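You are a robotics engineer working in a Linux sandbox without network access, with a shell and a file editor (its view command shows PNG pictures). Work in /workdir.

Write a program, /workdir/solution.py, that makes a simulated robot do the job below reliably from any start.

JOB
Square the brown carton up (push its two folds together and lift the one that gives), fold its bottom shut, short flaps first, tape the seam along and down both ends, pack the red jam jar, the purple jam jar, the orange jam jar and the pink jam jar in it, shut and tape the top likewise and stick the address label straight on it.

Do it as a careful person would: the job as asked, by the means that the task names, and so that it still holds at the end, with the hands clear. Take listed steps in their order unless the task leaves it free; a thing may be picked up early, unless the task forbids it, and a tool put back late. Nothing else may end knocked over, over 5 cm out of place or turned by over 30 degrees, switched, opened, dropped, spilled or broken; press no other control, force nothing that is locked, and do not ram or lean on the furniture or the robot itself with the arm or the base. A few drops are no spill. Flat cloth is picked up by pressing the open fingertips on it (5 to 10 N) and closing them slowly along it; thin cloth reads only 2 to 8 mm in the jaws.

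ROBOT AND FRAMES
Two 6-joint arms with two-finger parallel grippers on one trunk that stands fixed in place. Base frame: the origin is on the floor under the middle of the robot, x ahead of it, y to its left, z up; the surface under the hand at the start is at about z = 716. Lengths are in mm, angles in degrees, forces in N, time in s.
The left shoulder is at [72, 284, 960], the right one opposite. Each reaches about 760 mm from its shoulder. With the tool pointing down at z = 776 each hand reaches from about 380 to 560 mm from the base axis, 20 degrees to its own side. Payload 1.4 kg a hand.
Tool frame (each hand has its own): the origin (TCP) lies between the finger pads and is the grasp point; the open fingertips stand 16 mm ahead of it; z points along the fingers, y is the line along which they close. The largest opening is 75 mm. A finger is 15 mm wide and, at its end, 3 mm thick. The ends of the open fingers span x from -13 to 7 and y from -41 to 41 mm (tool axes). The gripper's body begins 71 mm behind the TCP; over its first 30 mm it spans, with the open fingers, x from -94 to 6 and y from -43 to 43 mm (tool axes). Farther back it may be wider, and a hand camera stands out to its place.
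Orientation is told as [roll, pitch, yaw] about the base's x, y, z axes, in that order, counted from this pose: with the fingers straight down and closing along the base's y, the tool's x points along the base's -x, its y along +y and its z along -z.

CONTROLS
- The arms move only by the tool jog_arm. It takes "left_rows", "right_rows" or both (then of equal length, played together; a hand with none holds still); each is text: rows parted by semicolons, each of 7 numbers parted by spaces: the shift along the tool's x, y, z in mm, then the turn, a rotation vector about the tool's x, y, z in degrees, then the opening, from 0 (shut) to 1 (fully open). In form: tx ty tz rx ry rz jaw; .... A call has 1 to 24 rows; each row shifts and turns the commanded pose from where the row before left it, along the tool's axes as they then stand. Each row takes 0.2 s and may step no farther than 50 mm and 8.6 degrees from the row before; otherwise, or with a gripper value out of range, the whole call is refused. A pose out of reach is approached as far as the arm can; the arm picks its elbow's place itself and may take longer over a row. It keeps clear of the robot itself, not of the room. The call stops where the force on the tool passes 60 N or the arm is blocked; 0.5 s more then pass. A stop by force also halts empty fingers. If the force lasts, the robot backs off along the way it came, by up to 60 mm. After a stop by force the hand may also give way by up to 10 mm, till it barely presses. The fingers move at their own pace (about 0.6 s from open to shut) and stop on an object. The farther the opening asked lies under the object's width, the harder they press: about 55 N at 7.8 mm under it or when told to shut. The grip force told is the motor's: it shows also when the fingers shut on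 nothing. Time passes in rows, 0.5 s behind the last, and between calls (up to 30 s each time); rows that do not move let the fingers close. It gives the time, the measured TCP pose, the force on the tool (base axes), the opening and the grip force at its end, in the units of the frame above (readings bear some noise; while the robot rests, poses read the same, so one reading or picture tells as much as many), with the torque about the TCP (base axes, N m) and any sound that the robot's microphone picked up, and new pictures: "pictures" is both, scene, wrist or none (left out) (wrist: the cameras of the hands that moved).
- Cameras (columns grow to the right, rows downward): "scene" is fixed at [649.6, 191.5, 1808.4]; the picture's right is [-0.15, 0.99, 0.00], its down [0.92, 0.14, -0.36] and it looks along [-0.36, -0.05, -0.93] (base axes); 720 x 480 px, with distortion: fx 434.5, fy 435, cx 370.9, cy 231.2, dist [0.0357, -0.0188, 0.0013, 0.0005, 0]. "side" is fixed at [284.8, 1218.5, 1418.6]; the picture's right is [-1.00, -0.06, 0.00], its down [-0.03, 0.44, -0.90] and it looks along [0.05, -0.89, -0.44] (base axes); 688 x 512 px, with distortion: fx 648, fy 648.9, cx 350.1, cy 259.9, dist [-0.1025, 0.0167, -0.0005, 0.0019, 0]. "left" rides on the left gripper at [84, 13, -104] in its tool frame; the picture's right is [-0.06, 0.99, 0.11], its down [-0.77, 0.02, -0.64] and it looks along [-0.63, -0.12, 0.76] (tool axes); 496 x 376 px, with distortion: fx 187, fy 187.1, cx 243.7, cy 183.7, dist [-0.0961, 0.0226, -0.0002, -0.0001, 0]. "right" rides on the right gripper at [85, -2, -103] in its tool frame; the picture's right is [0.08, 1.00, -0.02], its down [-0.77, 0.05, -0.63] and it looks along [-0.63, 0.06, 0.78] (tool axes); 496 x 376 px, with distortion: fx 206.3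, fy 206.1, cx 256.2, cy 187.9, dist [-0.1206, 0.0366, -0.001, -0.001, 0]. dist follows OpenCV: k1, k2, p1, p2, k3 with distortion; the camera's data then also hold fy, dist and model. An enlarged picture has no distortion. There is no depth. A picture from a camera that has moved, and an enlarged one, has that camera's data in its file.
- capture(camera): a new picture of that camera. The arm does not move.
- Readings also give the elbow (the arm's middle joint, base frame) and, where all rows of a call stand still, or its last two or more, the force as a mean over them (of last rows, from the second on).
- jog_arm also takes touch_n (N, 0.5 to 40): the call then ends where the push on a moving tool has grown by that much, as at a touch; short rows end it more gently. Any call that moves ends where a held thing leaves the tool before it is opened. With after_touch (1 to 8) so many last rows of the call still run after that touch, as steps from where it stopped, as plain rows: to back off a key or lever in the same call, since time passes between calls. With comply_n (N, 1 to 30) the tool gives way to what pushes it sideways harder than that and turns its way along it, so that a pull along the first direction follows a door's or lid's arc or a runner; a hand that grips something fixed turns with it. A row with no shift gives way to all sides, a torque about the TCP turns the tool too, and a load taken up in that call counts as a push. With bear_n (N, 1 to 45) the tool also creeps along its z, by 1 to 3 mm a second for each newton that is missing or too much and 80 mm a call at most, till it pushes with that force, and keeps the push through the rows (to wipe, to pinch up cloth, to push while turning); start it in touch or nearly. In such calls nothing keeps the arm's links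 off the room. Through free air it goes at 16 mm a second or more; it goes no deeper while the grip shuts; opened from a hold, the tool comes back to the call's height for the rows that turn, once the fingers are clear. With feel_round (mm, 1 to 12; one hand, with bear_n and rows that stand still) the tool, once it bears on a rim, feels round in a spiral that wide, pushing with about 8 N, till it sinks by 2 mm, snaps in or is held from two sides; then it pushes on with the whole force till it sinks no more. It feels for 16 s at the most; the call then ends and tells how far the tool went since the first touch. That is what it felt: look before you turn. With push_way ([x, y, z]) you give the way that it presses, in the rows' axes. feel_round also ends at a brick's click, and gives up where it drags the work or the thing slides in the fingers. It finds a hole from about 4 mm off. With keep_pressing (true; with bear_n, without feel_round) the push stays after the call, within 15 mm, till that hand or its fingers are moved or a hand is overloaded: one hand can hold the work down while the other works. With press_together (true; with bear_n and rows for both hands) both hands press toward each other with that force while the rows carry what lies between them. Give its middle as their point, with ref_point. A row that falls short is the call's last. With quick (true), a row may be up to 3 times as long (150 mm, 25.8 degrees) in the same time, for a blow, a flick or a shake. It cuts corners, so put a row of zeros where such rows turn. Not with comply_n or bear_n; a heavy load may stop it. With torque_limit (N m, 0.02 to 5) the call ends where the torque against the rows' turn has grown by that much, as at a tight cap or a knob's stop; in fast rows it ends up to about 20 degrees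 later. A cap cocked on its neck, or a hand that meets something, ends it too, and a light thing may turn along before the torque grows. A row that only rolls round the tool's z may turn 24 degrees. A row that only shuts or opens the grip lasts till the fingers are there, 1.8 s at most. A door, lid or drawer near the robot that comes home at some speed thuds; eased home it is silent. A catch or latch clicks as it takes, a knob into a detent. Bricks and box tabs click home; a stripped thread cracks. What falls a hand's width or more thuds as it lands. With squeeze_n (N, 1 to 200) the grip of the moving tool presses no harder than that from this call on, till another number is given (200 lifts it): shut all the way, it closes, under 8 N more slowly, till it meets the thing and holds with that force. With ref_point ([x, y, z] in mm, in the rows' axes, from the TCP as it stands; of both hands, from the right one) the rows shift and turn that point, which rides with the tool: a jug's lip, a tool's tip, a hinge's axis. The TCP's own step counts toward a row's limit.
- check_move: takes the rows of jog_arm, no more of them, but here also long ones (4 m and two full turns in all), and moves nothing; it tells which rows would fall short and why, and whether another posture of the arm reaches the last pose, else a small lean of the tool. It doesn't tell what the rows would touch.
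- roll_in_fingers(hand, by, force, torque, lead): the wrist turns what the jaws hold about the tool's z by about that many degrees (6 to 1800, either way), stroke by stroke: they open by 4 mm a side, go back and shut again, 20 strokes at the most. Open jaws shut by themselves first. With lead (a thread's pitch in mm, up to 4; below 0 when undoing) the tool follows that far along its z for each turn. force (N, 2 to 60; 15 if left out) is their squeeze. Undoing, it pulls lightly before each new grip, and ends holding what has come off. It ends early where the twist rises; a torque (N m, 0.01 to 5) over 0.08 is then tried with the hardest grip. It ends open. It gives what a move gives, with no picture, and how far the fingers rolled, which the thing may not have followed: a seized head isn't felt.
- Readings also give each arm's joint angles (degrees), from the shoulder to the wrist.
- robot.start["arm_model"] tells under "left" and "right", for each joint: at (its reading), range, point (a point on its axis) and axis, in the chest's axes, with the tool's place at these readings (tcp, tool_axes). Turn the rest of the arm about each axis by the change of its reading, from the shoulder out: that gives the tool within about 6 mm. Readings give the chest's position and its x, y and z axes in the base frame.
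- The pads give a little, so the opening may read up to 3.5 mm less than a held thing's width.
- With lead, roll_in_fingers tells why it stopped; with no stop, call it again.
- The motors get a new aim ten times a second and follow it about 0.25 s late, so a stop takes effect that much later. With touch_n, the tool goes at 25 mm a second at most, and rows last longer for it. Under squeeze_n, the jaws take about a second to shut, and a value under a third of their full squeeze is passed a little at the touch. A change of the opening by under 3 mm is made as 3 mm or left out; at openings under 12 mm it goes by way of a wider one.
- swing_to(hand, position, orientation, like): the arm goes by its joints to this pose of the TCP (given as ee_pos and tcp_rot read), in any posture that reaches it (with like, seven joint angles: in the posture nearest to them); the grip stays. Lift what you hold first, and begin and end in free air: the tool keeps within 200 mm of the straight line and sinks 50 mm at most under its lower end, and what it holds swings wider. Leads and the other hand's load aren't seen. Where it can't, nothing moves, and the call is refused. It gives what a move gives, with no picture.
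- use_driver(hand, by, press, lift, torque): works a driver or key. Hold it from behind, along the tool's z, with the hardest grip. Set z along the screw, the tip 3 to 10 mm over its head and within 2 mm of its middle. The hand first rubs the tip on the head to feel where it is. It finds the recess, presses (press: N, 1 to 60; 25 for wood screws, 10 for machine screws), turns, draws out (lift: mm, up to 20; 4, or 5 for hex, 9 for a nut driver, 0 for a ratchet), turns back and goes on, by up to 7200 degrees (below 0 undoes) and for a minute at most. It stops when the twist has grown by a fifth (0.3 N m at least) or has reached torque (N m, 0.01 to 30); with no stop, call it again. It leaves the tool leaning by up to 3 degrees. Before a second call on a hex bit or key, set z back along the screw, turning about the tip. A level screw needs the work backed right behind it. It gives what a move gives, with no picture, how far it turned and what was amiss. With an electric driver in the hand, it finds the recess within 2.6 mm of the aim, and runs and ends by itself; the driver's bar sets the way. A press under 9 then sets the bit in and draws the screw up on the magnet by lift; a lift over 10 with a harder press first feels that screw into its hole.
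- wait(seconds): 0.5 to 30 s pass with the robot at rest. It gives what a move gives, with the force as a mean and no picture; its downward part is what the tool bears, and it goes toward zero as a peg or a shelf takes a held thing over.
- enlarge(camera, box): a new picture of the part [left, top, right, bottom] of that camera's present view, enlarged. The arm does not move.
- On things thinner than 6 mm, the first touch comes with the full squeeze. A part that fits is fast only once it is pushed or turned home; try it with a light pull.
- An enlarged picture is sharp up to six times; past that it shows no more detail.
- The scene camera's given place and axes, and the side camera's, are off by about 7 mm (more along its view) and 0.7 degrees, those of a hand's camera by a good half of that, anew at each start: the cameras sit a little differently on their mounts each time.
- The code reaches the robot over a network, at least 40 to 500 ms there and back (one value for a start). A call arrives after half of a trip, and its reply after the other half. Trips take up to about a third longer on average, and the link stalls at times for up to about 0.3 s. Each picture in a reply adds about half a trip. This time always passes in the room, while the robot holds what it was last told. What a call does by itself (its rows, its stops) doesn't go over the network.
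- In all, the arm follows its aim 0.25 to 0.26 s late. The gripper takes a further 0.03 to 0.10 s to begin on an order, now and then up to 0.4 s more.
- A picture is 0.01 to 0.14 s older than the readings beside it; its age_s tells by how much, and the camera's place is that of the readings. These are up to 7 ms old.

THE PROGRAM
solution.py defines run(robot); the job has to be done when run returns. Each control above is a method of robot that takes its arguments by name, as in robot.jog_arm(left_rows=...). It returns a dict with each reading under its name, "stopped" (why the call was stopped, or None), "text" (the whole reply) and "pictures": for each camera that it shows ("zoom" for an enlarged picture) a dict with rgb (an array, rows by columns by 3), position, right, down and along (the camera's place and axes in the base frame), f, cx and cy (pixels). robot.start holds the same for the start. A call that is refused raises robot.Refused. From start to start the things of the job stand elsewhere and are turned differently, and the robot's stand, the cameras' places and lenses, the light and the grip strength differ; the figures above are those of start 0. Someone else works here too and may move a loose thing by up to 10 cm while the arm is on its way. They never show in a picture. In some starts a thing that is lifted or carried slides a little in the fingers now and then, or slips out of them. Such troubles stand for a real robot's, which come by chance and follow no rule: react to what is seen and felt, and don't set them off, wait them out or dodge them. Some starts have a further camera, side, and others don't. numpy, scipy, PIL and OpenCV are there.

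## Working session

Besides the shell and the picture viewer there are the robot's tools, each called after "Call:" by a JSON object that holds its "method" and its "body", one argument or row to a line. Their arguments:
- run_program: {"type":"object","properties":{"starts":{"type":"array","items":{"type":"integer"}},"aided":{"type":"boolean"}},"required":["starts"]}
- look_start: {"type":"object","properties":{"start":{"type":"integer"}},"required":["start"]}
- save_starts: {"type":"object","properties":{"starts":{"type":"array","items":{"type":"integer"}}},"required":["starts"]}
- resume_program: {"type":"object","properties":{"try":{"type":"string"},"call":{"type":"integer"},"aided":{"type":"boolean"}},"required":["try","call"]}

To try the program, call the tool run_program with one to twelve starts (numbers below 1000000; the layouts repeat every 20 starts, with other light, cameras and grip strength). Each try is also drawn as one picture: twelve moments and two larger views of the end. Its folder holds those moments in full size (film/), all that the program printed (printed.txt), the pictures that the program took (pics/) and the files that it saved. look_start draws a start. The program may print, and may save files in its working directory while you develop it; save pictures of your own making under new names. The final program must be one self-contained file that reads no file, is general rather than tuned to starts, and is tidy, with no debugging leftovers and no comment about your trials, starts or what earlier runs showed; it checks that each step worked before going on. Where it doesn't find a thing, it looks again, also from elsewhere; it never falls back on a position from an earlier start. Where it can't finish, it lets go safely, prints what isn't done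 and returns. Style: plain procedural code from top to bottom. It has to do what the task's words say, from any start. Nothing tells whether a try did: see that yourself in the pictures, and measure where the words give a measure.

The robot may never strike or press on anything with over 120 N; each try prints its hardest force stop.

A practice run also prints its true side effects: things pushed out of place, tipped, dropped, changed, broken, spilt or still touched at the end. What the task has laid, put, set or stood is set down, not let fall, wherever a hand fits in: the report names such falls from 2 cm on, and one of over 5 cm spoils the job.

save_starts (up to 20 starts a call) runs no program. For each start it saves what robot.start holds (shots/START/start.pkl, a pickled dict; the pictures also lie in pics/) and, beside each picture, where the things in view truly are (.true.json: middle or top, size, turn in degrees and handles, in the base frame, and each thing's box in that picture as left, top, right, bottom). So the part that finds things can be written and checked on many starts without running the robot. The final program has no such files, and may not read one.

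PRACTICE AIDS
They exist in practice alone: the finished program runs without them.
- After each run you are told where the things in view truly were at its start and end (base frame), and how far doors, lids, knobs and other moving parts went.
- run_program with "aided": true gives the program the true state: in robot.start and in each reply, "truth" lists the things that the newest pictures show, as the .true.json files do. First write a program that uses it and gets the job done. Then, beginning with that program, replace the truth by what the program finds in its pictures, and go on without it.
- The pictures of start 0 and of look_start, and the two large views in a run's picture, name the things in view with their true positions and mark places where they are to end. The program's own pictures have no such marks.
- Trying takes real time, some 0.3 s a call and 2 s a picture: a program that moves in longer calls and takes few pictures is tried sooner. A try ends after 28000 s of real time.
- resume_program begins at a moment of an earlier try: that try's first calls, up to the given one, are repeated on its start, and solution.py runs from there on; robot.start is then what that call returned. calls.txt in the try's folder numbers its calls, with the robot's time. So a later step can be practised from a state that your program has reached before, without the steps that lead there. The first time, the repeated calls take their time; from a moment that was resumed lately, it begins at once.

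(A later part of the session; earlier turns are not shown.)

```bash
cd /workdir && ls && wc -l src/* dev/*.py | tail -50 && cat mk && cat src/a_arm.py
```

```text
__pycache__
dev
mk
out
pics
runs
shots
solution.py
src
start0
v
    36 dev/e15.py
    36 dev/e2.py
    14 dev/e20.py
    32 dev/e21.py
    26 dev/e3.py
    28 dev/e4.py
    24 dev/e5.py
    26 dev/e6.py
    34 dev/e7.py
    22 dev/e8.py
    13 dev/e9.py
    10 dev/ed.py
    20 dev/f1.py
    15 dev/f2.py
    16 dev/f3.py
    31 dev/fit1.py
    18 dev/fit2.py
    15 dev/fit3.py
    32 dev/fit4.py
    41 dev/fit5.py
    22 dev/fr.py
     8 dev/g.py
    12 dev/geo.py
    18 dev/grid.py
    14 dev/gun0.py
   249 dev/lib.py
    12 dev/m.py
    35 dev/maps.py
    12 dev/mont.py
    31 dev/off.py
    24 dev/s1.py
    37 dev/s2.py
    19 dev/s3.py
    12 dev/s4.py
    13 dev/s5.py
    22 dev/s6.py
    22 dev/s7.py
   302 dev/steps.py
    17 dev/stiff.py
    14 dev/t0.py
     8 dev/t1.py
    16 dev/t2.py
    23 dev/t3.py
    13 dev/t4.py
    19 dev/t5.py
     9 dev/t6.py
    14 dev/t7.py
     7 dev/tl.py
    15 dev/v.py
  3782 total
#!/bin/bash
cd /workdir; cat src/[a-y]_*.py dev/devlib2.py "$@" > solution.py; python3 -m py_compile solution.py
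"""Squares up a carton, tapes its bottom, packs four jam jars, tapes its top and sticks the label on."""
import math
import re

import cv2
import numpy as np
from scipy.optimize import least_squares
from scipy.spatial.transform import Rotation

HANDS = ("left", "right")
X, Y, UP = np.eye(3)
S = {}      # what is known of the robot and the work


class Trouble(Exception):
    """A step that could not be done."""


# ---------------------------------------------------------------- geometry

def vec(*parts):
    return np.array(parts, float)


def norm(v):
    return np.linalg.norm(v, axis=-1)


def unit(v):
    return v / np.maximum(norm(v), 1e-9)[..., None]


def sin(angle):
    return np.sin(np.radians(angle))


def cos(angle):
    return np.cos(np.radians(angle))


def atan(y, x):
    return np.degrees(np.arctan2(y, x))


def wrap(angle, period=360.0):
    return (angle + period / 2) % period - period / 2


def rotvec(R):
    return np.degrees(cv2.Rodrigues(R)[0].ravel())


def from_rotvec(v):
    return cv2.Rodrigues(np.radians(v))[0]


def turn(axis, angle):
    return from_rotvec(unit(axis) * angle)


def about(k, angles):
    """Rotations about the k-th axis, one for each angle."""
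    R = np.zeros(np.shape(angles) + (3, 3))
    i, j, c, s = (k + 1) % 3, (k + 2) % 3, cos(angles), sin(angles)
    R[..., k, k], R[..., i, i], R[..., j, j], R[..., j, i], R[..., i, j] = 1, c, c, s, -s
    return R


def axes(z, x):
    """Tool axes with the fingers along z and the tool's x nearest to the given way."""
    z = unit(z)
    x = unit(x - z * (x @ z))
    return np.column_stack([x, np.cross(z, x), z])


def lean(way, angle, x):
    """Tool axes with the fingers turned by an angle from straight down toward a level way."""
    return axes(unit(way) * sin(angle) - UP * cos(angle), x)


def box_gap(spheres, middle, A, half):
    """The least distance from balls (x, y, z, radius) to a box."""
    d = np.abs((spheres[..., :3] - middle) @ A) - half
    return (norm(np.maximum(d, 0)) + np.minimum(d.max(axis=-1), 0) - spheres[..., 3]).min(axis=-1)


def balls_gap(one, other):
    one, other = one[..., :, None, :], other[..., None, :, :]
    return (norm(one[..., :3] - other[..., :3]) - one[..., 3] - other[..., 3]).min(axis=(-1, -2))


# ---------------------------------------------------------------- the arms

DOWN_POSE = np.diag([-1.0, 1.0, -1.0])
BASE = {"left": vec(60, 300, 960), "right": vec(60, -300, 960)}
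LOWEST, HIGHEST = vec(-140, -88, 16, -88, 2, -118), vec(140, 118, 175, 88, 178, 118)
SPRINGS = vec(80, 80, 80, 10, 10, 10)       # N m for a radian that a joint gives
FINGERTIP = vec(0, 0, 16)
BEAM = (vec(30, 0, 862), vec(140, 410, 32))
EMPTY = (np.zeros((0, 4)), 0 * UP, FINGERTIP)       # a hand's load: its balls, the force that bears it, and where
HAND_BALLS = np.array([(0, 0, 4, 10), (-10, 0, -20, 18), (-16, 0, -46, 23), (-48, 0, -44, 22), (-78, 0, -56, 22),
                       (-12, 26, -75, 19), (-12, -26, -75, 19), (-76, 26, -75, 19), (-76, -26, -75, 19),
                       (-44, 0, -105, 32), (-44, 0, -140, 31), (-44, 0, -172, 31),
                       (25, 0, -118, 10), (55, 0, -118, 10), (91, 0, -116, 22)], float)


def other(hand):
    return HANDS[hand == "left"]


def joints(hand, p, R):
    """Joint angles for a tool pose; out of reach, the elbow is told beyond its limit."""
    origin, tilt = S["base"][hand]
    w = (p - 166.3 * R[..., 2] - 44 * R[..., 0] - origin) @ tilt
    swivel = atan(w[..., 1], w[..., 0])
    A = about(2, -swivel) @ tilt.T @ R
    pitch = atan(-A[..., 0, 2], -A[..., 2, 2])
    side = np.degrees(np.arcsin(np.clip(A[..., 1, 2], -1, 1)))
    B = DOWN_POSE @ about(0, -side) @ about(1, -pitch) @ A
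    r, h = np.hypot(w[..., 0], w[..., 1]) - 20 + 74 * sin(pitch), w[..., 2] + 74 * cos(pitch)
    d = np.hypot(r, h)
    bend = np.degrees(np.arccos(np.clip((d * d - 264 ** 2 - 252.24 ** 2) / (2 * 264 * 252.24), -1, 1)))
    shoulder = atan(r, h) - atan(252.24 * sin(bend), 264 + 252.24 * cos(bend))
    elbow = bend + 13.76 - np.maximum(d - 516.24, 0) / 4
    return np.stack([swivel, shoulder, elbow, 180 + pitch - shoulder - elbow, 90 - side, atan(B[..., 1, 0], B[..., 0, 0])], axis=-1)


def links(hand, q):
    """The elbow, the forearm's end, the wrist with its axes, and the tool's pose."""
    origin, tilt = S["base"][hand]
    swivel = tilt @ about(2, q[..., 0])
    elbow = origin + 20 * swivel[..., 0] + 264 * (swivel @ about(1, q[..., 1]))[..., 2]
    knuckle = elbow + 252.24 * (swivel @ about(1, q[..., 1] + q[..., 2] - 13.76))[..., 2]
    A = swivel @ about(1, q[..., 1] + q[..., 2] + q[..., 3] - 180)
    wrist = knuckle - 74 * A[..., 2]
    R = A @ about(0, 90 - q[..., 4]) @ DOWN_POSE @ about(2, q[..., 5])
    return elbow, knuckle, wrist, A, wrist + 166.3 * R[..., 2] + 44 * R[..., 0], R


def forward(hand, q):
    return links(hand, q)[4:]


def margin(q):
    """Degrees left to the nearest joint limit."""
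    return np.minimum(q - LOWEST, HIGHEST - q).min(axis=-1)


def balls(hand, q, jaw=0.0):
    """Balls (x, y, z, radius) that cover a hand, what it holds, and its arm."""
    elbow, knuckle, wrist, A, p, R = links(hand, q)
    spread = vec(0, 37 * jaw, 0, 0)
    local = np.vstack([HAND_BALLS[:4] + spread, HAND_BALLS[:4] - spread, HAND_BALLS[4:], S["load"][hand][0]])
    arm = [wrist + 62 * A[..., 0], wrist + 45 * A[..., 0] + 50 * A[..., 2]]
    arm += [knuckle + t * (elbow - knuckle) for t in np.linspace(0, 1, 6)] + [elbow + t * (BASE[hand] - elbow) for t in (0.2, 0.4, 0.6, 0.8)]
    middles = np.concatenate([p[..., None, :] + local[:, :3] @ np.swapaxes(R, -1, -2), np.stack(arm, axis=-2)], axis=-2)
    radii = np.r_[local[:, 3], 36, 32, 40, 36, 36, 36, 42, 55, 42, 38, 38, 38]
    return np.concatenate([middles, np.broadcast_to(radii[:, None], middles.shape[:-1] + (1,))], axis=-1)


def jacobian(hand, q, at):
    """Metres for a radian that a point of the tool moves with each joint."""
    p, R = forward(hand, q[..., None, :] + 0.01 * np.eye(7, 6))
    point = p + R @ at
    return (point[..., :6, :] - point[..., 6:, :]) / 1000 / math.radians(0.01)


def give(hand, q, push, at):
    """By how much the soft joints give when a point of the tool pushes with a force."""
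    return np.degrees(jacobian(hand, q, at) @ push / SPRINGS)


def misread(hand, q):
    """By how much the joints' true angles differ from the motors': an offset, and the play that the arm's weight takes up."""
    _, knuckle, wrist, A, p, R = links(hand, q)
    palm = p + R @ vec(-36, 0, -100)
    levers = [(np.cross(UP, palm - hinge) * axis).sum(axis=-1) for hinge, axis in ((knuckle, A[..., 1]), (wrist, -A[..., 0]), (wrist, R[..., 2]))]
    return S["offsets"][hand] + 0.25 * np.tanh(np.stack(levers, axis=-1) / vec(10, 12, 6)) @ np.eye(6)[3:]


def rectified(hand, p, R):
    """A pose told by the robot, moved along with the arm's true base."""
    origin, tilt = S["base"][hand]
    return origin + tilt @ (p - BASE[hand]), tilt @ R


def motor_angles(hand):
    R = Rotation.from_euler("xyz", S["reading"][hand + "_tcp_rot"], degrees=True).as_matrix() @ DOWN_POSE
    return joints(hand, *rectified(hand, vec(*S["reading"][hand + "_ee_pos"]), R))


def posture(hand):
    q = motor_angles(hand)
    return q + misread(hand, q)
```

```bash
cd /workdir && cat src/b_motion.py
```

```text
def pose(hand):
    return forward(hand, posture(hand))


def fingertip(hand, at=FINGERTIP):
    p, R = pose(hand)
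    return p + R @ at


def opening(hand):
    return S["reading"][hand + "_finger_gap"]


def felt(hand, at=FINGERTIP):
    """The force with which a point of the tool pushes, from how far the joints give."""
    q = posture(hand)
    return np.linalg.lstsq(jacobian(hand, q, at) / SPRINGS[:, None], np.radians(S["aim"][hand][:6] - q), rcond=None)[0]


# ---------------------------------------------------------------- moving

def strides(hand, track, step, degrees):
    """How many rows each piece of a track of joint angles needs."""
    p, R = forward(hand, track[:, :6])
    turned = np.degrees(np.arccos(np.clip(((R[1:] * R[:-1]).sum(axis=(1, 2)) - 1) / 2, -1, 1)))
    return np.maximum(norm(np.diff(p, axis=0)) / step, turned / degrees)


def between(track, places):
    return np.column_stack([np.interp(places, range(len(track)), column) for column in track.T])


def allowance(hand, q):
    """What to add to true joint angles to have the motors' aims."""
    return give(hand, q, *S["load"][hand][1:]) - misread(hand, q)


def play(robot, tracks, **options):
    """Plays tracks of true joint angles and openings."""
    for hand, track in tracks.items():
        track = np.vstack([S["aim"][hand], track])
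        motors = np.clip(track[:, :6] + allowance(hand, track[:, :6]), LOWEST, HIGHEST)
        tracks[hand] = np.column_stack([np.vstack([S["sent"][hand], motors[1:]]), track])
    counts = np.ceil(np.max([strides(hand, track, 48, 8.3) for hand, track in tracks.items()], axis=0) + 1e-6)
    places = np.concatenate([i + np.arange(1, n + 1) / n for i, n in enumerate(counts)])
    check_tracks(tracks)  #DEV
    for part in np.array_split(places, math.ceil(len(places) / 24)):
        send(robot, {hand: between(track, part) for hand, track in tracks.items()}, options)


def send(robot, tracks, options):
    """Makes one call, and keeps count of where the motors were sent."""
    rows = {}
    for hand, track in tracks.items():
        p, R = forward(hand, np.vstack([S["sent"][hand], track[:, :6]]))
        steps = [(*(p[i + 1] - p[i]) @ R[i], *rotvec(R[i].T @ R[i + 1]), jaw) for i, jaw in enumerate(track[:, 12])]
        rows[hand + "_rows"] = ";".join(" ".join("%.4f" % number for number in step) for step in steps)
    S["reading"] = reply = robot.jog_arm(**rows, **options)
    S["heard"] += re.findall(r"\w+", reply.get("heard") or "")
    short = {hand: reply[key] for hand in HANDS for key in reply if key.startswith(hand + " hand out of reach")}
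    stop = reply["stopped"] or " ".join(short.values())
    for hand, track in tracks.items():
        row = re.search(r"row (\d+)", stop)
        track = track[:max(int(row.group(1)), 1)] if row else track
        (a, b), (A, B) = forward(hand, np.vstack([S["sent"][hand], track[:, :6]])[-2:])
        S["sent"][hand], S["aim"][hand] = np.split(track[-1], [6])
        missing = re.search(r"short by ([\d.]+) mm and ([\d.]+)", short.get(hand, ""))
        if missing:
            length, angle = map(float, missing.groups())
            S["sent"][hand] = joints(hand, b + unit(a - b) * length, B @ turn(rotvec(B.T @ A), angle))
        if "measured one" in stop:
            S["sent"][hand] = motor_angles(hand)
        if stop:
            take_aim(hand, track[-1, 12])
    after_call(reply)  #DEV
    if stop:
        raise Trouble(stop)


def take_aim(hand, jaw):
    """Goes on from where the motors were last sent."""
    S["aim"][hand] = np.r_[S["sent"][hand] - allowance(hand, S["sent"][hand]), jaw]


def named(left, right):
    return {hand: part for hand, part in zip(HANDS, (left, right)) if part is not None}


def off_beam(hand, q):
    return box_gap(balls(hand, q + allowance(hand, q)), *beam(hand)) / 2 - 1


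def leaned_off(R, wanted):
    """Tool axes near R at which nothing that is wanted is below zero."""
    nudges = np.array([about(k, angle) for k, angle in ((0, 0.1), (1, 0.1), (2, 0.1), (2, 0))])
    for _ in range(40):
        lack = (np.minimum(wanted(nudges @ R), 0) ** 2).sum(axis=1)
        if lack[3] < 0.5:
            break
        R = turn(lack[3] - lack[:3], 1.0) @ R
    leaned(DEV["hand"], _)  #DEV
    return R


def state_of(hand, way):
    """Joint angles and opening for a waypoint (position, axes, opening); an opening of None stays as it is."""
    def solved(R):
        return np.clip(joints(hand, way[0] + (way[1] - R) @ FINGERTIP, R), LOWEST - 4, HIGHEST + 4)

    DEV["hand"] = hand  #DEV
    return np.r_[solved(leaned_off(way[1], lambda R: off_beam(hand, solved(R))[:, None])), S["aim"][hand][6] if way[2] is None else way[2]]


def move(robot, left=None, right=None, step=15.0, degrees=6.0, **options):
    """Moves the hands together along straight lines through their waypoints."""
    ways = {hand: way if isinstance(way, list) else [way] for hand, way in named(left, right).items()}
    tracks = {hand: [S["aim"][hand]] for hand in ways}
    for i in range(max(map(len, ways.values()))):
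        ends = {}
        for hand, way in ways.items():
            p, R, jaw = way[min(i, len(way) - 1)]
            ends[hand] = np.array([tracks[hand][-1], state_of(hand, (p, R, tracks[hand][-1][6] if jaw is None else jaw))])
        n = math.ceil(max(strides(hand, pair, step, degrees)[0] for hand, pair in ends.items()) + 1e-6)
        for hand, pair in ends.items():
            (a, b), (A, B) = forward(hand, pair[:, :6])
            tracks[hand] += [state_of(hand, (a + (b - a) * k, A @ from_rotvec(rotvec(A.T @ B) * k), pair[1, 6])) for k in np.arange(1, n + 1) / n]
    play(robot, {hand: track[1:] for hand, track in tracks.items()}, **options)


def grip(robot, left=None, right=None, **options):
    play(robot, {hand: [np.r_[S["aim"][hand][:6], jaw]] for hand, jaw in named(left, right).items()}, **options)


def beam(hand):
    """A box round the robot's beam, both where it is and where an arm's control takes it to be."""
    shift = S["base"][hand][0] - BASE[hand] if hand else 0 * X
    return BEAM[0] + shift / 2, np.eye(3), BEAM[1] + np.abs(shift) / 2


def room(spheres, hand=None, but=()):
    """The distances from balls to the table, the robot's beam and each known thing."""
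    boxes = [beam(hand)] + [box for name, parts in S["things"].items() if name not in but for box in parts]
    return np.array([(spheres[..., 2] - spheres[..., 3]).min(axis=-1) - S["table"]] + [box_gap(spheres, *box) for box in boxes])


def stays_clear(gaps, spheres, distance=22):
    """Whether a way keeps a good distance from everything, except near ends that lie closer."""
    gone = np.r_[0, np.cumsum(norm(np.diff(spheres[..., :3], axis=0)).max(axis=1))]
    asked = np.minimum(np.minimum(gaps[..., :1] + gone / 8, gaps[..., -1:] + (gone[-1] - gone) / 8) - 3, distance)
    return (gaps >= asked).all()


def route(hand, start, goal, beside=None, distance=22):
    """Postures between which the arm can swing freely from start to goal, or None."""
    jaw = max(start[6], goal[6])

    def gaps(spheres):
        return room(spheres, hand) if beside is None else np.vstack([room(spheres, hand), balls_gap(spheres, beside) - 15])

    def free(a, b):
        spheres = balls(hand, np.linspace(a, b, 3 + int(np.abs(b - a).max() / 2))[:, :6], jaw)
        return stays_clear(gaps(spheres), spheres, distance)

    if free(start, goal):
        return np.array([start, goal])
    chance = np.random.default_rng(0)
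    nodes = start + (goal - start) * chance.uniform(-0.3, 1.3, (500, 1)).clip(0, 1)
    nodes[:, :6] += chance.normal(size=(500, 6)) * chance.uniform(3, 35, (500, 1))
    p, R = forward(hand, np.array([start, goal])[:, :6])
    nodes[:8, :6] = np.vstack([joints(hand, p + UP * rise, R) for rise in (40, 80, 130, 200)])
    nodes = nodes[margin(nodes[:, :6]) > 5]
    nodes = np.vstack([start, goal, nodes[gaps(balls(hand, nodes[:, :6], jaw)).min(axis=0) > distance][:200]])
    length = norm((nodes[:, None] - nodes)[..., :6] * vec(1.5, 1.5, 1.2, 1, 1, 0.7)) + 10
    cost, paths, offers = {0: 0.0}, {0: [0]}, np.full(length.shape, np.inf)
    offers[0, 2:] = (length[0] + 1.5 * length[1])[2:]
    for _ in range(1200):
        i, j = np.unravel_index(offers.argmin(), offers.shape)
        if np.isinf(offers[i, j]):
            break
        offers[i, j] = np.inf
        if free(nodes[i], nodes[j]):
            cost[j], paths[j] = cost[i] + length[i, j], paths[i] + [j]
            if free(nodes[j], goal):
                return nodes[paths[j] + [1]]
            offers[j] = cost[j] + length[j] + 1.5 * length[1]
            offers[:, [1, *paths]] = np.inf
    return route(hand, start, goal, beside, distance - 12) if distance > 0 else None


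def follow(robot, routes, step, **options):
    """Plays routes of equal length at an even pace."""
    spent = np.r_[0, np.cumsum(np.max([strides(h, r, step, 7.5) for h, r in routes.items()], axis=0) + 1e-6)]
    places = np.interp(np.linspace(0, spent[-1], 1 + math.ceil(spent[-1]))[1:], spent, range(len(spent)))
    play(robot, {hand: between(track, places) for hand, track in routes.items()}, **options)


def evenly(postures):
    gone = np.r_[0, np.cumsum(norm(np.diff(postures, axis=0)) + 1e-6)]
    return between(postures, np.interp(np.linspace(0, gone[-1], 120), gone, range(len(gone))))


def swing(robot, left=None, right=None, step=42.0, **options):
    """Takes the hands through free air to a waypoint each, round all known things and each other."""
    goals = {hand: state_of(hand, way) for hand, way in named(left, right).items()}
    if len(goals) == 2:
        routes = {hand: route(hand, S["aim"][hand], goal) for hand, goal in goals.items()}
        if all(found is not None for found in routes.values()):
            routes = {hand: evenly(found) for hand, found in routes.items()}
            spheres = [balls(hand, track[:, :6], track[:, 6].max()) for hand, track in routes.items()]
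            if stays_clear(balls_gap(*spheres) - 15, np.concatenate(spheres, axis=1)):
                return follow(robot, routes, step, **options)
    for order in (list(goals), list(goals)[::-1])[:len(goals)]:
        states, routes = dict(S["aim"]), {}
        for hand in order:
            still = states[other(hand)]
            routes[hand] = route(hand, states[hand], goals[hand], balls(other(hand), still[:6], still[6]))
            states[hand] = goals[hand]
        if all(found is not None for found in routes.values()):
            for hand in order:
                follow(robot, {hand: evenly(routes[hand])}, step, **options)
            return
    raise Trouble("no free way for the arm")


SPARE = vec(5, 5, 14, 6, 12, 4)


def slack(q):
    """For each joint, the degrees left to its limits beyond what is kept spare."""
    return np.minimum(q - LOWEST - SPARE, HIGHEST - q - SPARE.clip(0, 8))


def tip(hand, point, R, jaw=None, push=0 * UP, at=FINGERTIP):
    """A waypoint that puts a point of the hand at a place, pushing with a force. The tool leans off R if the reach or the beam needs it."""
    def postures(R):
        q = joints(hand, point - R @ at, R)
        return q, q + give(hand, q, push, at)

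    def wanted(R):
        q, asked = postures(R)
        return np.column_stack([slack(q), margin(asked + allowance(hand, asked)) - 2, off_beam(hand, asked) - 2])

    DEV["hand"] = hand  #DEV
    return (*forward(hand, postures(leaned_off(R, wanted))[1]), jaw)


def outward(hand, point):
    """Tool axes that lean away from the arm's base, the more the farther off a point is."""
    way = (point - BASE[hand]) * (1, 1, 0)
    return lean(way, np.interp(norm(way), (400, 600), (0, 30)), -way)


def aside(hand, jaw=None):
    """A waypoint beside the robot, out of the cameras' way."""
    return (*forward(hand, vec(80 if hand == "left" else -80, 0, 90, 65, 90, 0)), jaw)


def wake(robot):
    S.update(reading=robot.start, heard=[], things={}, table=718.0, aim={})
    S["base"] = {hand: (BASE[hand], np.eye(3)) for hand in HANDS}
    S["offsets"] = {hand: np.zeros(6) for hand in HANDS}
    S["mount"] = {camera: np.zeros(6) for camera in (*HANDS, "scene")}
    S["load"] = {hand: EMPTY for hand in HANDS}
    S["sent"] = {hand: motor_angles(hand) for hand in HANDS}
    S["tint"] = {}
    for hand in HANDS:
        take_aim(hand, min(opening(hand) / 75, 1.0))
```

```bash
cd /workdir && cat src/c_vision.py
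```

```text
# ---------------------------------------------------------------- pictures

def look(robot, camera, around=None, reach=250.0):
    """A picture with all that is needed to measure in it; the scene camera can enlarge the part around a point."""
    if around is None:
        picture = robot.capture(camera=camera)["pictures"][camera]
    else:
        whole = S["scene"]
        pixels = project(whole, around + reach * np.vstack([np.eye(3), -np.eye(3)]) @ whole["axes"].T)
        box = np.clip([pixels.min(axis=0), pixels.max(axis=0)], 0, whole["rgb"].shape[1::-1])
        picture = robot.enlarge(camera=camera, box=[int(edge) for edge in box.ravel()])["pictures"]["zoom"]
    view = {"camera": camera, "rgb": picture["rgb"], "middle": vec(picture["cx"], picture["cy"]),
            "focal": vec(picture["f"], picture.get("fy", picture["f"])), "dist": vec(*picture.get("dist", np.zeros(5))),
            "told": (vec(*picture["position"]), np.column_stack([picture[key] for key in ("right", "down", "along")])),
            "arms": {hand: (motor_angles(hand), opening(hand) / 75) for hand in HANDS}}
    keep_view(view)  #DEV
    return develop(view)


def camera_pose(view):
    """Where a camera truly was, by what is known of the joints' and the mounts' errors."""
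    camera, (eye, A) = view["camera"], view["told"]
    eye, A = eye + A @ S["mount"][camera][:3], A @ from_rotvec(S["mount"][camera][3:])
    if camera in HANDS:
        q = view["arms"][camera][0]
        (told, true), (T, R) = forward(camera, np.array([q, q + misread(camera, q)]))
        eye, A = rectified(camera, eye, A)
        eye, A = true + R @ T.T @ (eye - told), R @ T.T @ A
    return eye, A


def develop(view):
    """Adds the camera's true pose, the arms, and the colours as they differ from the table's."""
    view["eye"], view["axes"] = camera_pose(view)
    spheres = np.vstack([balls(hand, q + misread(hand, q), jaw) for hand, (q, jaw) in view["arms"].items()])
    view["balls"] = spheres[norm(spheres[:, :3] - view["eye"]) > spheres[:, 3] + 30]
    light = np.log(cv2.GaussianBlur(view["rgb"].astype(np.float32), (0, 0), 0.8) + 4)
    hues = np.dstack([light[..., 0] - light[..., 1], light[..., 1] - light[..., 2], light.mean(axis=2)])
    view["tint"] = S["tint"].get(view["camera"], vec(-0.07, 0.2, 4.6))
    seen = sample(hues, project(view, table_grid(np.arange(280, 620, 8), np.arange(-400, 500, 8))))
    seen = seen[np.abs(seen - view["tint"]) @ vec(1, 0.3, 0.1) < (0.1 if view["camera"] in S["tint"] else 0.3)]
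    if len(seen) > 300:
        cool = seen[:, 0] - seen[:, 1] / 3
        view["tint"] = np.median(seen[np.abs(cool - np.percentile(cool, 25)) < 0.04], axis=0)
    view["hues"] = hues - view["tint"]
    return view


def table_grid(xs, ys, height=0.0):
    return np.stack(np.meshgrid(xs, ys, [S["table"] + height], indexing="ij"), axis=-1)[:, :, 0]


def project(view, points):
    """The pixels of points; not a number for those behind the camera or far to its side."""
    d = (points - view["eye"]) @ view["axes"]
    depth = np.where(d[..., 2] > 0.38 * norm(d), d[..., 2], np.nan)
    x, y, (k1, k2, p1, p2, k3) = d[..., 0] / depth, d[..., 1] / depth, view["dist"]
    r = x * x + y * y
    g = 1 + r * (k1 + r * (k2 + r * k3))
    bent = np.stack([x * g + 2 * p1 * x * y + p2 * (r + 2 * x * x), y * g + p1 * (r + 2 * y * y) + 2 * p2 * x * y], axis=-1)
    return view["middle"] + view["focal"] * bent


def sample(image, pixels):
    """An image's values at a grid of pixels; not a number outside it."""
    pixels = np.nan_to_num(pixels, nan=-9).astype(np.float32)
    return cv2.remap(image.astype(np.float32, copy=False), pixels[..., 0], pixels[..., 1], cv2.INTER_LINEAR, borderValue=(np.nan,) * 3)


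def hidden(view, points, spare=3.0):
    """Which points an arm hides."""
    rays, middles = points - view["eye"], view["balls"][:, :3] - view["eye"]
    along = unit(rays) @ middles.T
    nearest = np.clip(along, 0, norm(rays)[..., None])
    return (norm(middles) ** 2 - 2 * along * nearest + nearest ** 2 < (view["balls"][:, 3] + spare) ** 2).any(axis=-1)


def in_sight(view, points):
    pixels = project(view, points)
    return ((pixels > 4) & (pixels < vec(*view["rgb"].shape[1::-1]) - 5)).all(axis=-1) & ~hidden(view, points)


# Each colour test is above zero for its colour.

def brown(hues):
    return np.minimum(hues[..., 0] / 0.35, (hues[..., 0] + hues[..., 1]) / 0.58) - 0.5


def card(hues):
    return np.minimum(brown(hues), 0.65 - hues[..., 1])


def green(hues):
    return np.minimum(0.085 - np.abs(hues[..., 0] - hues[..., 1] / 3), 0.3 - np.abs(hues[..., 1])) * 6


def red(hues):
    return np.minimum(hues[..., 0] - 0.55, hues[..., 0] - hues[..., 1] - 0.48)


def yellow(hues):
    return hues[..., 1] - 0.6


def white(hues):
    return np.minimum(hues[..., 2] - 0.22, 0.3 - np.abs(hues[..., 0] + hues[..., 1]))


# ---------------------------------------------------------------- finding things

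CELL = 4.0
MAP_X, MAP_Y = np.arange(60, 900, CELL), np.arange(-720, 760, CELL)


def from_above(view, colour, height=0.0):
    """A map of the table as if all in view lay at one height: 1 for the colour, -1 for others, 0 where it isn't seen."""
    points = table_grid(MAP_X, MAP_Y, height)
    return (np.nan_to_num(np.clip(8 * colour(sample(view["hues"], project(view, points))), -1, 1)) * ~hidden(view, points)).astype(np.float32)


def stamp(shape, yaw, reach):
    """A shape, given as a function of its own x and y, drawn on the map's cells."""
    x, y = np.mgrid[-reach:reach + 1:CELL, -reach:reach + 1:CELL]
    return shape(x * cos(yaw) + y * sin(yaw), y * cos(yaw) - x * sin(yaw)).astype(np.float32)


def oblong(x, y, length, width):
    return 1.0 * ((np.abs(x) < length / 2) & (np.abs(y) < width / 2))


def best_match(seen, shape, yaws, reach):
    """How well a shape of signed weights fits a map at best (1 is perfect), and its x, y and yaw there."""
    found = []
    for yaw in yaws:
        weights = stamp(shape, yaw, reach)
        _, score, _, (j, i) = cv2.minMaxLoc(cv2.filter2D(seen, -1, weights / np.abs(weights).sum(), borderType=cv2.BORDER_CONSTANT))
        found.append((score, MAP_X[i], MAP_Y[j], yaw))
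    score, *place = max(found)
    return score, vec(*place)


def pierced(view, points, slabs):
    """Which rays from the camera through the points meet a slab."""
    middles, A, halves = slabs
    start = np.einsum("sj,sjk->sk", view["eye"] - middles, A)
    way = np.einsum("nj,sjk->nsk", points - view["eye"], A) + 1e-9
    one, two = (-halves - start) / way, (halves - start) / way
    return (np.maximum(np.minimum(one, two).max(axis=2), 0) < np.maximum(one, two).min(axis=2)).any(axis=1)


def covered(view, slabs, spare=4.0):
    """A map of where slabs hide the table."""
    points = table_grid(MAP_X, MAP_Y)
    return pierced(view, points.reshape(-1, 3), (*slabs[:2], slabs[2] + spare)).reshape(points.shape[:2])


def on_slabs(slabs, which, local):
    return slabs[0][which] + np.einsum("njk,nk->nj", slabs[1][which], local)


def outline_marks(view, colour, slabs, reach):
    """Points on the slabs' outline, each with the nearest edge of the image across it: slab, place on it, normal, pixel."""
    rim = [(k, *(side * np.eye(3)[1 - run]), *np.eye(3)[run], t)
           for k, half in enumerate(slabs[2]) for run in (0, 1) for side in (1, -1)
           for t in np.linspace(-half[run], half[run], 3 + int(half[run] / 4.5))[1:-1]]
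    rim = np.array(rim)
    which, out, run = rim[:, 0].astype(int), rim[:, 1:4], rim[:, 4:7]
    local = out * slabs[2][which] + run * rim[:, 7:]
    across = unit(np.cross(np.einsum("nj,njk->nk", on_slabs(slabs, which, local) - view["eye"], slabs[1][which]), run))
    across *= np.sign((across * out).sum(axis=1))[:, None]
    local[:, 2] = np.sign(across[:, 2]) * slabs[2][which, 2]
    points, beside = on_slabs(slabs, which, local), on_slabs(slabs, which, local + across / 4)
    keep = in_sight(view, points) & ~pierced(view, beside, slabs) & ~pierced(view, on_slabs(slabs, which, local + 5 * across), slabs)
    which, local, run, points, beside = which[keep], local[keep], run[keep], points[keep], beside[keep]
    if not keep.any():
        return which, local, np.zeros((0, 2)), np.zeros((0, 2))
    pixels = project(view, points)
    normal = unit(project(view, on_slabs(slabs, which, local + run)) - pixels)[:, ::-1] * (1, -1)
    normal *= 4 * ((project(view, beside) - pixels) * normal).sum(axis=1)[:, None]
    steps = np.linspace(-reach, reach, 41)
    values = colour(sample(view["hues"], pixels[:, None] + steps[:, None] * normal[:, None]))
    before, after = values[:, :-1], values[:, 1:]
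    edges = np.where((before > 0) & (after <= 0), steps[:-1] + before / (before - after + 1e-9) * reach / 20, np.inf)
    edge = edges[np.arange(len(edges)), np.abs(edges).argmin(axis=1)]
    pixels += np.where(np.isfinite(edge), edge, np.nan)[:, None] * normal
    steps = np.linspace(-4, 4, 17)
    for _ in range(2):
        hues = sample(view["hues"], pixels[:, None] + steps[:, None] * unit(normal)[:, None])
        fall = np.maximum(-np.diff(np.clip(colour(hues) + 0.5, 0, 1.3) * np.exp(hues[..., 2])), 1e-4) ** 3
        pixels += (fall @ (steps[1:] - 0.25) / fall.sum(axis=1))[:, None] * unit(normal)
    return which, local, normal, pixels


def misfit(view, slabs, marks):
    """How many millimetres each mark lies outside its edge."""
    which, local, normal, pixels = marks
    return ((project(view, on_slabs(slabs, which, local)) - pixels) * normal).sum(axis=1) / (normal ** 2).sum(axis=1)


def fit(views, colour, model, guess, doubt, reaches):
    """Fits the numbers of a model of slabs to the outline of a colour. Gives them, their covariance and the share of the outline found."""
    numbers, free = guess.astype(float), np.flatnonzero(doubt)
    for reach in reaches:
        marks = [outline_marks(view, colour, model(numbers), reach) for view in views]

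        def misses(trial):
            slabs = model(trial)
            return np.concatenate([misfit(view, slabs, found) for view, found in zip(views, marks)])

        miss = misses(numbers)
        slopes = np.column_stack([misses(numbers + 0.1 * np.eye(len(guess))[k]) - miss for k in free]) / 0.1
        seen = np.isfinite(slopes).all(axis=1)
        miss, slopes, change = miss[seen], slopes[seen], np.zeros(len(free))
        for width in (reach, reach / 2, reach / 3, reach / 4, reach / 4):
            weighted = slopes.T / (1 + ((miss + slopes @ change) / width) ** 2) ** 2 / (2 + reach)
            cover = np.linalg.inv(weighted @ slopes + np.diag(1 / doubt[free] ** 2))
            change = -cover @ (weighted @ miss + (numbers - guess)[free] / doubt[free] ** 2)
        numbers[free] += change
    draw_fit(views, model(numbers), marks)  #DEV
    return numbers, cover, (np.abs(miss + slopes @ change) < 2.5).sum() / max(len(seen), 12)


# ---------------------------------------------------------------- the carton

# The carton's numbers: the middle of its front wall, its turn (yaw, tip, roll), the angle between its walls,
# and the angles of the bottom flaps and the top flaps on the front, right, back and left wall.
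PLACE, YAW, TIP, ROLL, SKEW, BOTTOM, TOP = slice(0, 3), 3, 4, 5, 6, slice(7, 11), slice(11, 15)
CARD = 3.5
HALF_LONG, HALF_SHORT, HALF_HIGH, FLAP = 101.75, 76.75, 48.2, 76.2


def carton_axes(numbers):
    return about(2, numbers[YAW]) @ about(0, numbers[TIP]) @ about(1, numbers[ROLL])


def carton_slabs(numbers):
    """The four walls and eight flaps as middles, axes and half sizes."""
    skew = numbers[SKEW]
    rise, long, short = vec(cos(skew), 0, sin(skew)), 100 + sin(skew) * CARD / 2, 75 + sin(skew) * CARD / 2
    layer = UP * CARD * max(cos(skew), 0) ** 2
    middles = np.array([0 * X, long * X + short * rise, 2 * short * rise + layer, short * rise - long * X + layer])
    A = about(1, -vec(0, skew, 180, 180 + skew))
    widths, hinges = vec(100, 75, 100, 75), HALF_HIGH - vec(0, 3.8, 0, 3.8)
    slabs = [(middles, A, np.column_stack([widths, hinges, np.full(4, CARD / 2)]))]
    for end, angles in ((-1, numbers[BOTTOM]), (1, numbers[TOP])):
        F = A @ about(0, end * angles)
        slabs.append((middles + end * (hinges[:, None] * Y + FLAP / 2 * F[..., 1]), F,
                      np.column_stack([widths - 3, np.full(4, FLAP / 2), np.full(4, CARD / 2)])))
    middles, A, halves = map(np.concatenate, zip(*slabs))
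    return numbers[PLACE] + middles @ carton_axes(numbers).T, carton_axes(numbers) @ A, halves


def upper_face(numbers):
    """The upper face of the flat carton, as slabs without thickness."""
    middles, A, halves = (part[[2, 3, 6, 7, 10, 11]] for part in carton_slabs(numbers))
    return middles + UP * CARD / 2, A, halves * (1, 1, 0.01)


def find_flat_carton(view):
    """The numbers of the flat carton in a picture of the whole table, or None."""
    score, (x, y, yaw) = best_match(from_above(view, card), lambda x, y: 3 * oblong(x, y, 350, 249) - 2 * oblong(x, y, 382, 281),
                                    np.arange(-150, -30, 3), 240)
    if score < 0.5:
        return None
    guess = np.r_[x - 75 * cos(yaw), y - 75 * sin(yaw), S["table"] + CARD / 2, yaw, 0, 0, 2, np.zeros(8)]
    return fit([view], brown, upper_face, guess, np.r_[20, 20, 0, 5, np.zeros(11)], (16, 10))[0]


# ---------------------------------------------------------------- the other things

# In the tape gun's own axes: x from the handle to the nose, z up as it lies, counted from the middle of the tape's width.
GUN_HEIGHT, HUB, HANDLE, ROLLER = 25.0, vec(37, 11, 0), vec(-91, -17, 0), vec(142, -48, 0)
GUN_BALLS = np.array([(x, -17, 0, 17) for x in range(-145, -20, 24)] + [(37 + 27 * cos(k), 11 + 27 * sin(k), 2, 30) for k in range(0, 360, 45)]
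                     + [(-25, -20, -8, 20), (70, -42, -8, 20), (105, -25, 0, 24), (128, -52, 0, 25), (138, -42, 0, 22)], float)
TRAY_FLOOR, JAR_SHAPE = 5.5, 2.8        # a jar's height over its lid's radius


def joined(*parts):
    return tuple(map(np.concatenate, zip(*parts)))


def slab(middle, A, half):
    return middle[None], A[None], vec(*half)[None]


def disc(middle, radius, A=np.eye(3)):
    return np.tile(middle, (8, 1)), A @ about(2, np.arange(0, 180, 22.5)), np.tile(vec(radius, radius / 5, 0.1), (8, 1))


def lying(place, height):
    """The middle and axes of a thing at x, y and yaw on the table."""
    return vec(*place[:2], S["table"] + height), about(2, place[2])


def gun_red(middle, A):
    return joined(slab(middle + A @ HANDLE, A, (66, 11.5, 10)), disc(middle + A @ (HUB + 25 * UP), 36.5, A))


def gun_boxes(place):
    middle, A = lying(place, GUN_HEIGHT)
    return [(middle + A @ at, A, half) for at, half in ((HANDLE, vec(68, 14, 16)), (HUB, vec(52, 52, 33)), (vec(115, -40, 0), vec(40, 32, 28)))]


def find_gun(robot, view):
    def shape(x, y):
        off = np.hypot(x - HUB[0], y - HUB[1])
        return 1.5 * (off < 36) - 0.5 * (off < 52) + 2 * oblong(x + 91, y + 17, 130, 24) - 0.5 * oblong(x + 91, y + 17, 150, 56)

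    score, place = best_match(from_above(view, red, 38), shape, np.arange(-180, 180, 5), 172)
    if score > 0.45:
        near = look(robot, "scene", lying(place, 30)[0], 190) if view["camera"] == "scene" else view
        place, _, share = fit([near], red, lambda x: gun_red(*lying(x, GUN_HEIGHT)), place, vec(10, 10, 5), (10, 5, 3))
        log("gun", fm(place, 1), "%.2f %.2f" % (score, share))  #DEV
        return place if share > 0.5 else None


def find_label(robot, view):
    score, place = best_match(from_above(view, white, 75), lambda x, y: 1.7 * oblong(x, y, 114, 76) - 0.7 * oblong(x, y, 146, 112),
                              np.arange(-85, 95, 5), 96)
    if score > 0.45:
        near = look(robot, "scene", lying(place, 75)[0], 120) if view["camera"] == "scene" else view
        place, _, share = fit([near], white, lambda x: slab(*lying(x, 75), (57, 38, 0.1)), place, vec(10, 10, 5), (8, 4, 3))
        log("label", fm(place, 1), "%.2f %.2f" % (score, share))  #DEV
        return place if share > 0.5 else None


def feeder_boxes(place):
    middle, A = lying(place, 75)
    return [(middle + A @ vec(26, 0, -38), A, vec(60, 61, 38)), (middle, A, vec(57, 38, 1))]


def tray_boxes(place):
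    return [(*lying(place, 8), vec(place[3], place[3], 16) / 2)]


def find_tray(_, view):
    seen = -from_above(view, green, 10) * (S["on table"] > 0)
    seen[covered(view, carton_slabs(S["carton"])) | (MAP_Y > 100)] = -1
    found = []
    for size in range(172, 220, 8):
        score, place = best_match(seen, lambda x, y: 4 * oblong(x, y, size, size) - 3 * oblong(x, y, size + 28, size + 28), np.arange(-45, 45, 3), 168)
        found.append((score, *place, size - 8))
    log("tray", fm(max(found), 2))  #DEV
    return vec(*max(found)[1:]) if max(found)[0] > 0.5 else None


def find_lids(view, around, reach, heights=(74,), radii=np.arange(21, 28, 0.5)):
    """The round edges of a lid's size near a place, as x, y, z and radius, the clearest first."""
    steps, (x, y), found = np.arange(-reach, reach + 1.0), np.mgrid[-30:31, -30:31], []
    for height in heights:
        points = table_grid(around[0] + steps, around[1] + steps, height)
        light = cv2.GaussianBlur(np.log(sample(view["rgb"], project(view, points)) + 10), (0, 0), 0.6)
        edges = np.nan_to_num(((np.gradient(light, axis=0) + 1j * np.gradient(light, axis=1)) ** 2).sum(axis=2))
        edges /= np.abs(edges) + 0.01
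        for radius in radii:
            ring = np.exp(-(np.hypot(x, y) - radius) ** 2 + 2j * np.arctan2(y, x))
            score = (cv2.filter2D(edges.real, -1, ring.real) + cv2.filter2D(edges.imag, -1, ring.imag)) / np.abs(ring).sum()
            peaks = (score > 0.48) & (score == cv2.dilate(score, np.ones((9, 9))))
            found += [(value, *point, radius) for value, point in zip(score[peaks], points[peaks])]
    lids = []
    for value, *lid in sorted(found, reverse=True):
        if all(norm(known[:2] - lid[:2]) > 40 for known in lids):
            log("lid %.2f" % value, fm(lid, 1))  #DEV
            lids.append(vec(*lid))
    return lids


def largest_patch(mask):
    """The corners, in x and y, of the hull round a map's largest patch."""
    patch = max(cv2.findContours(mask.astype(np.uint8), cv2.RETR_EXTERNAL, cv2.CHAIN_APPROX_SIMPLE)[0], key=cv2.contourArea, default=None)
    if patch is None or cv2.contourArea(patch) * CELL ** 2 < 12000:
        return np.zeros((0, 2))
    return cv2.approxPolyDP(cv2.convexHull(patch), 2, True)[:, 0, ::-1] * CELL + (MAP_X[0], MAP_Y[0])


def find_placard(view, known):
    """A box that holds the placard, leaning back from the line of its foot."""
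    pale = from_above(view, lambda hues: np.minimum(hues[..., 0] - hues[..., 1] / 3 - 0.05, -yellow(hues))) > 0
    pale &= ~known & (S["on table"] > 8) & (MAP_X > 500)[:, None]
    corners = largest_patch(cv2.morphologyEx(cv2.medianBlur(pale.astype(np.uint8), 7), cv2.MORPH_OPEN, np.ones((7, 7))))
    sides = [(one, two) for one, two in zip(corners, np.roll(corners, 1, axis=0)) if abs(one[1] - two[1]) > 180]
    if not sides:
        return [(vec(800, 0, S["table"]), np.eye(3), vec(200, 600, 280))]
    one, two = sorted(min(sides, key=lambda side: side[0][0] + side[1][0]), key=lambda corner: corner[1])
    A = about(2, atan(*(two - one)[::-1]) - 90) @ about(1, 15)
    return [(vec(*(one + two) / 2, S["table"]) + A @ vec(60, 0, 150), A, vec(60, norm(two - one) / 2 + 15, 150))]


def find_cloth(view):
    corners = largest_patch((from_above(view, yellow) > 0) & (S["on table"] > 0) & (MAP_X > 500)[:, None])
    if len(corners) < 3:
        return []
    middle, size, yaw = cv2.minAreaRect(corners.astype(np.float32))
    return [(*lying((*middle, yaw), 8), vec(*size, 16) / 2)]


def find_bench():
    """A box for the higher furniture that begins at the table's right end."""
    top = table_grid(MAP_X, MAP_Y)[S["on table"] > 0]
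    right, left = (top[np.abs(top[:, 1] - y) < CELL, 0].min() for y in (-250, 350))
    A = about(2, atan(right - left, 600))
    return [(A @ vec(400, (top @ A)[:, 1].min() - 295, S["table"]), A, vec(700, 300, 175))]


def distance_inside(mask):
    inner, outer = (cv2.distanceTransform(part.astype(np.uint8), cv2.DIST_L2, 5) for part in (mask, ~mask))
    return (inner - outer) * CELL


def on_map(chart, points):
    i, j = (np.clip(np.rint((points[..., k] - axis[0]) / CELL).astype(int), 0, len(axis) - 1) for k, axis in enumerate((MAP_X, MAP_Y)))
    return chart[i, j]


def find_table(view):
    """A map of how far each place lies inside the table's edge."""
    bare = cv2.medianBlur(from_above(view, green), 3) > 0
    count, labels, sizes, _ = cv2.connectedComponentsWithStats(cv2.morphologyEx(bare.astype(np.uint8), cv2.MORPH_OPEN, np.ones((3, 3))))
    middle = np.unique(labels[(MAP_X > 300) & (MAP_X < 650)][:, np.abs(MAP_Y) < 380])
    bare = np.isin(labels, [k for k in middle if k and sizes[k, cv2.CC_STAT_AREA] > 300])
    hull = cv2.fillConvexPoly(np.zeros(bare.shape, np.uint8), cv2.convexHull(np.argwhere(bare)[:, ::-1].astype(np.int32)), 1)
    return distance_inside(hull > 0)
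```

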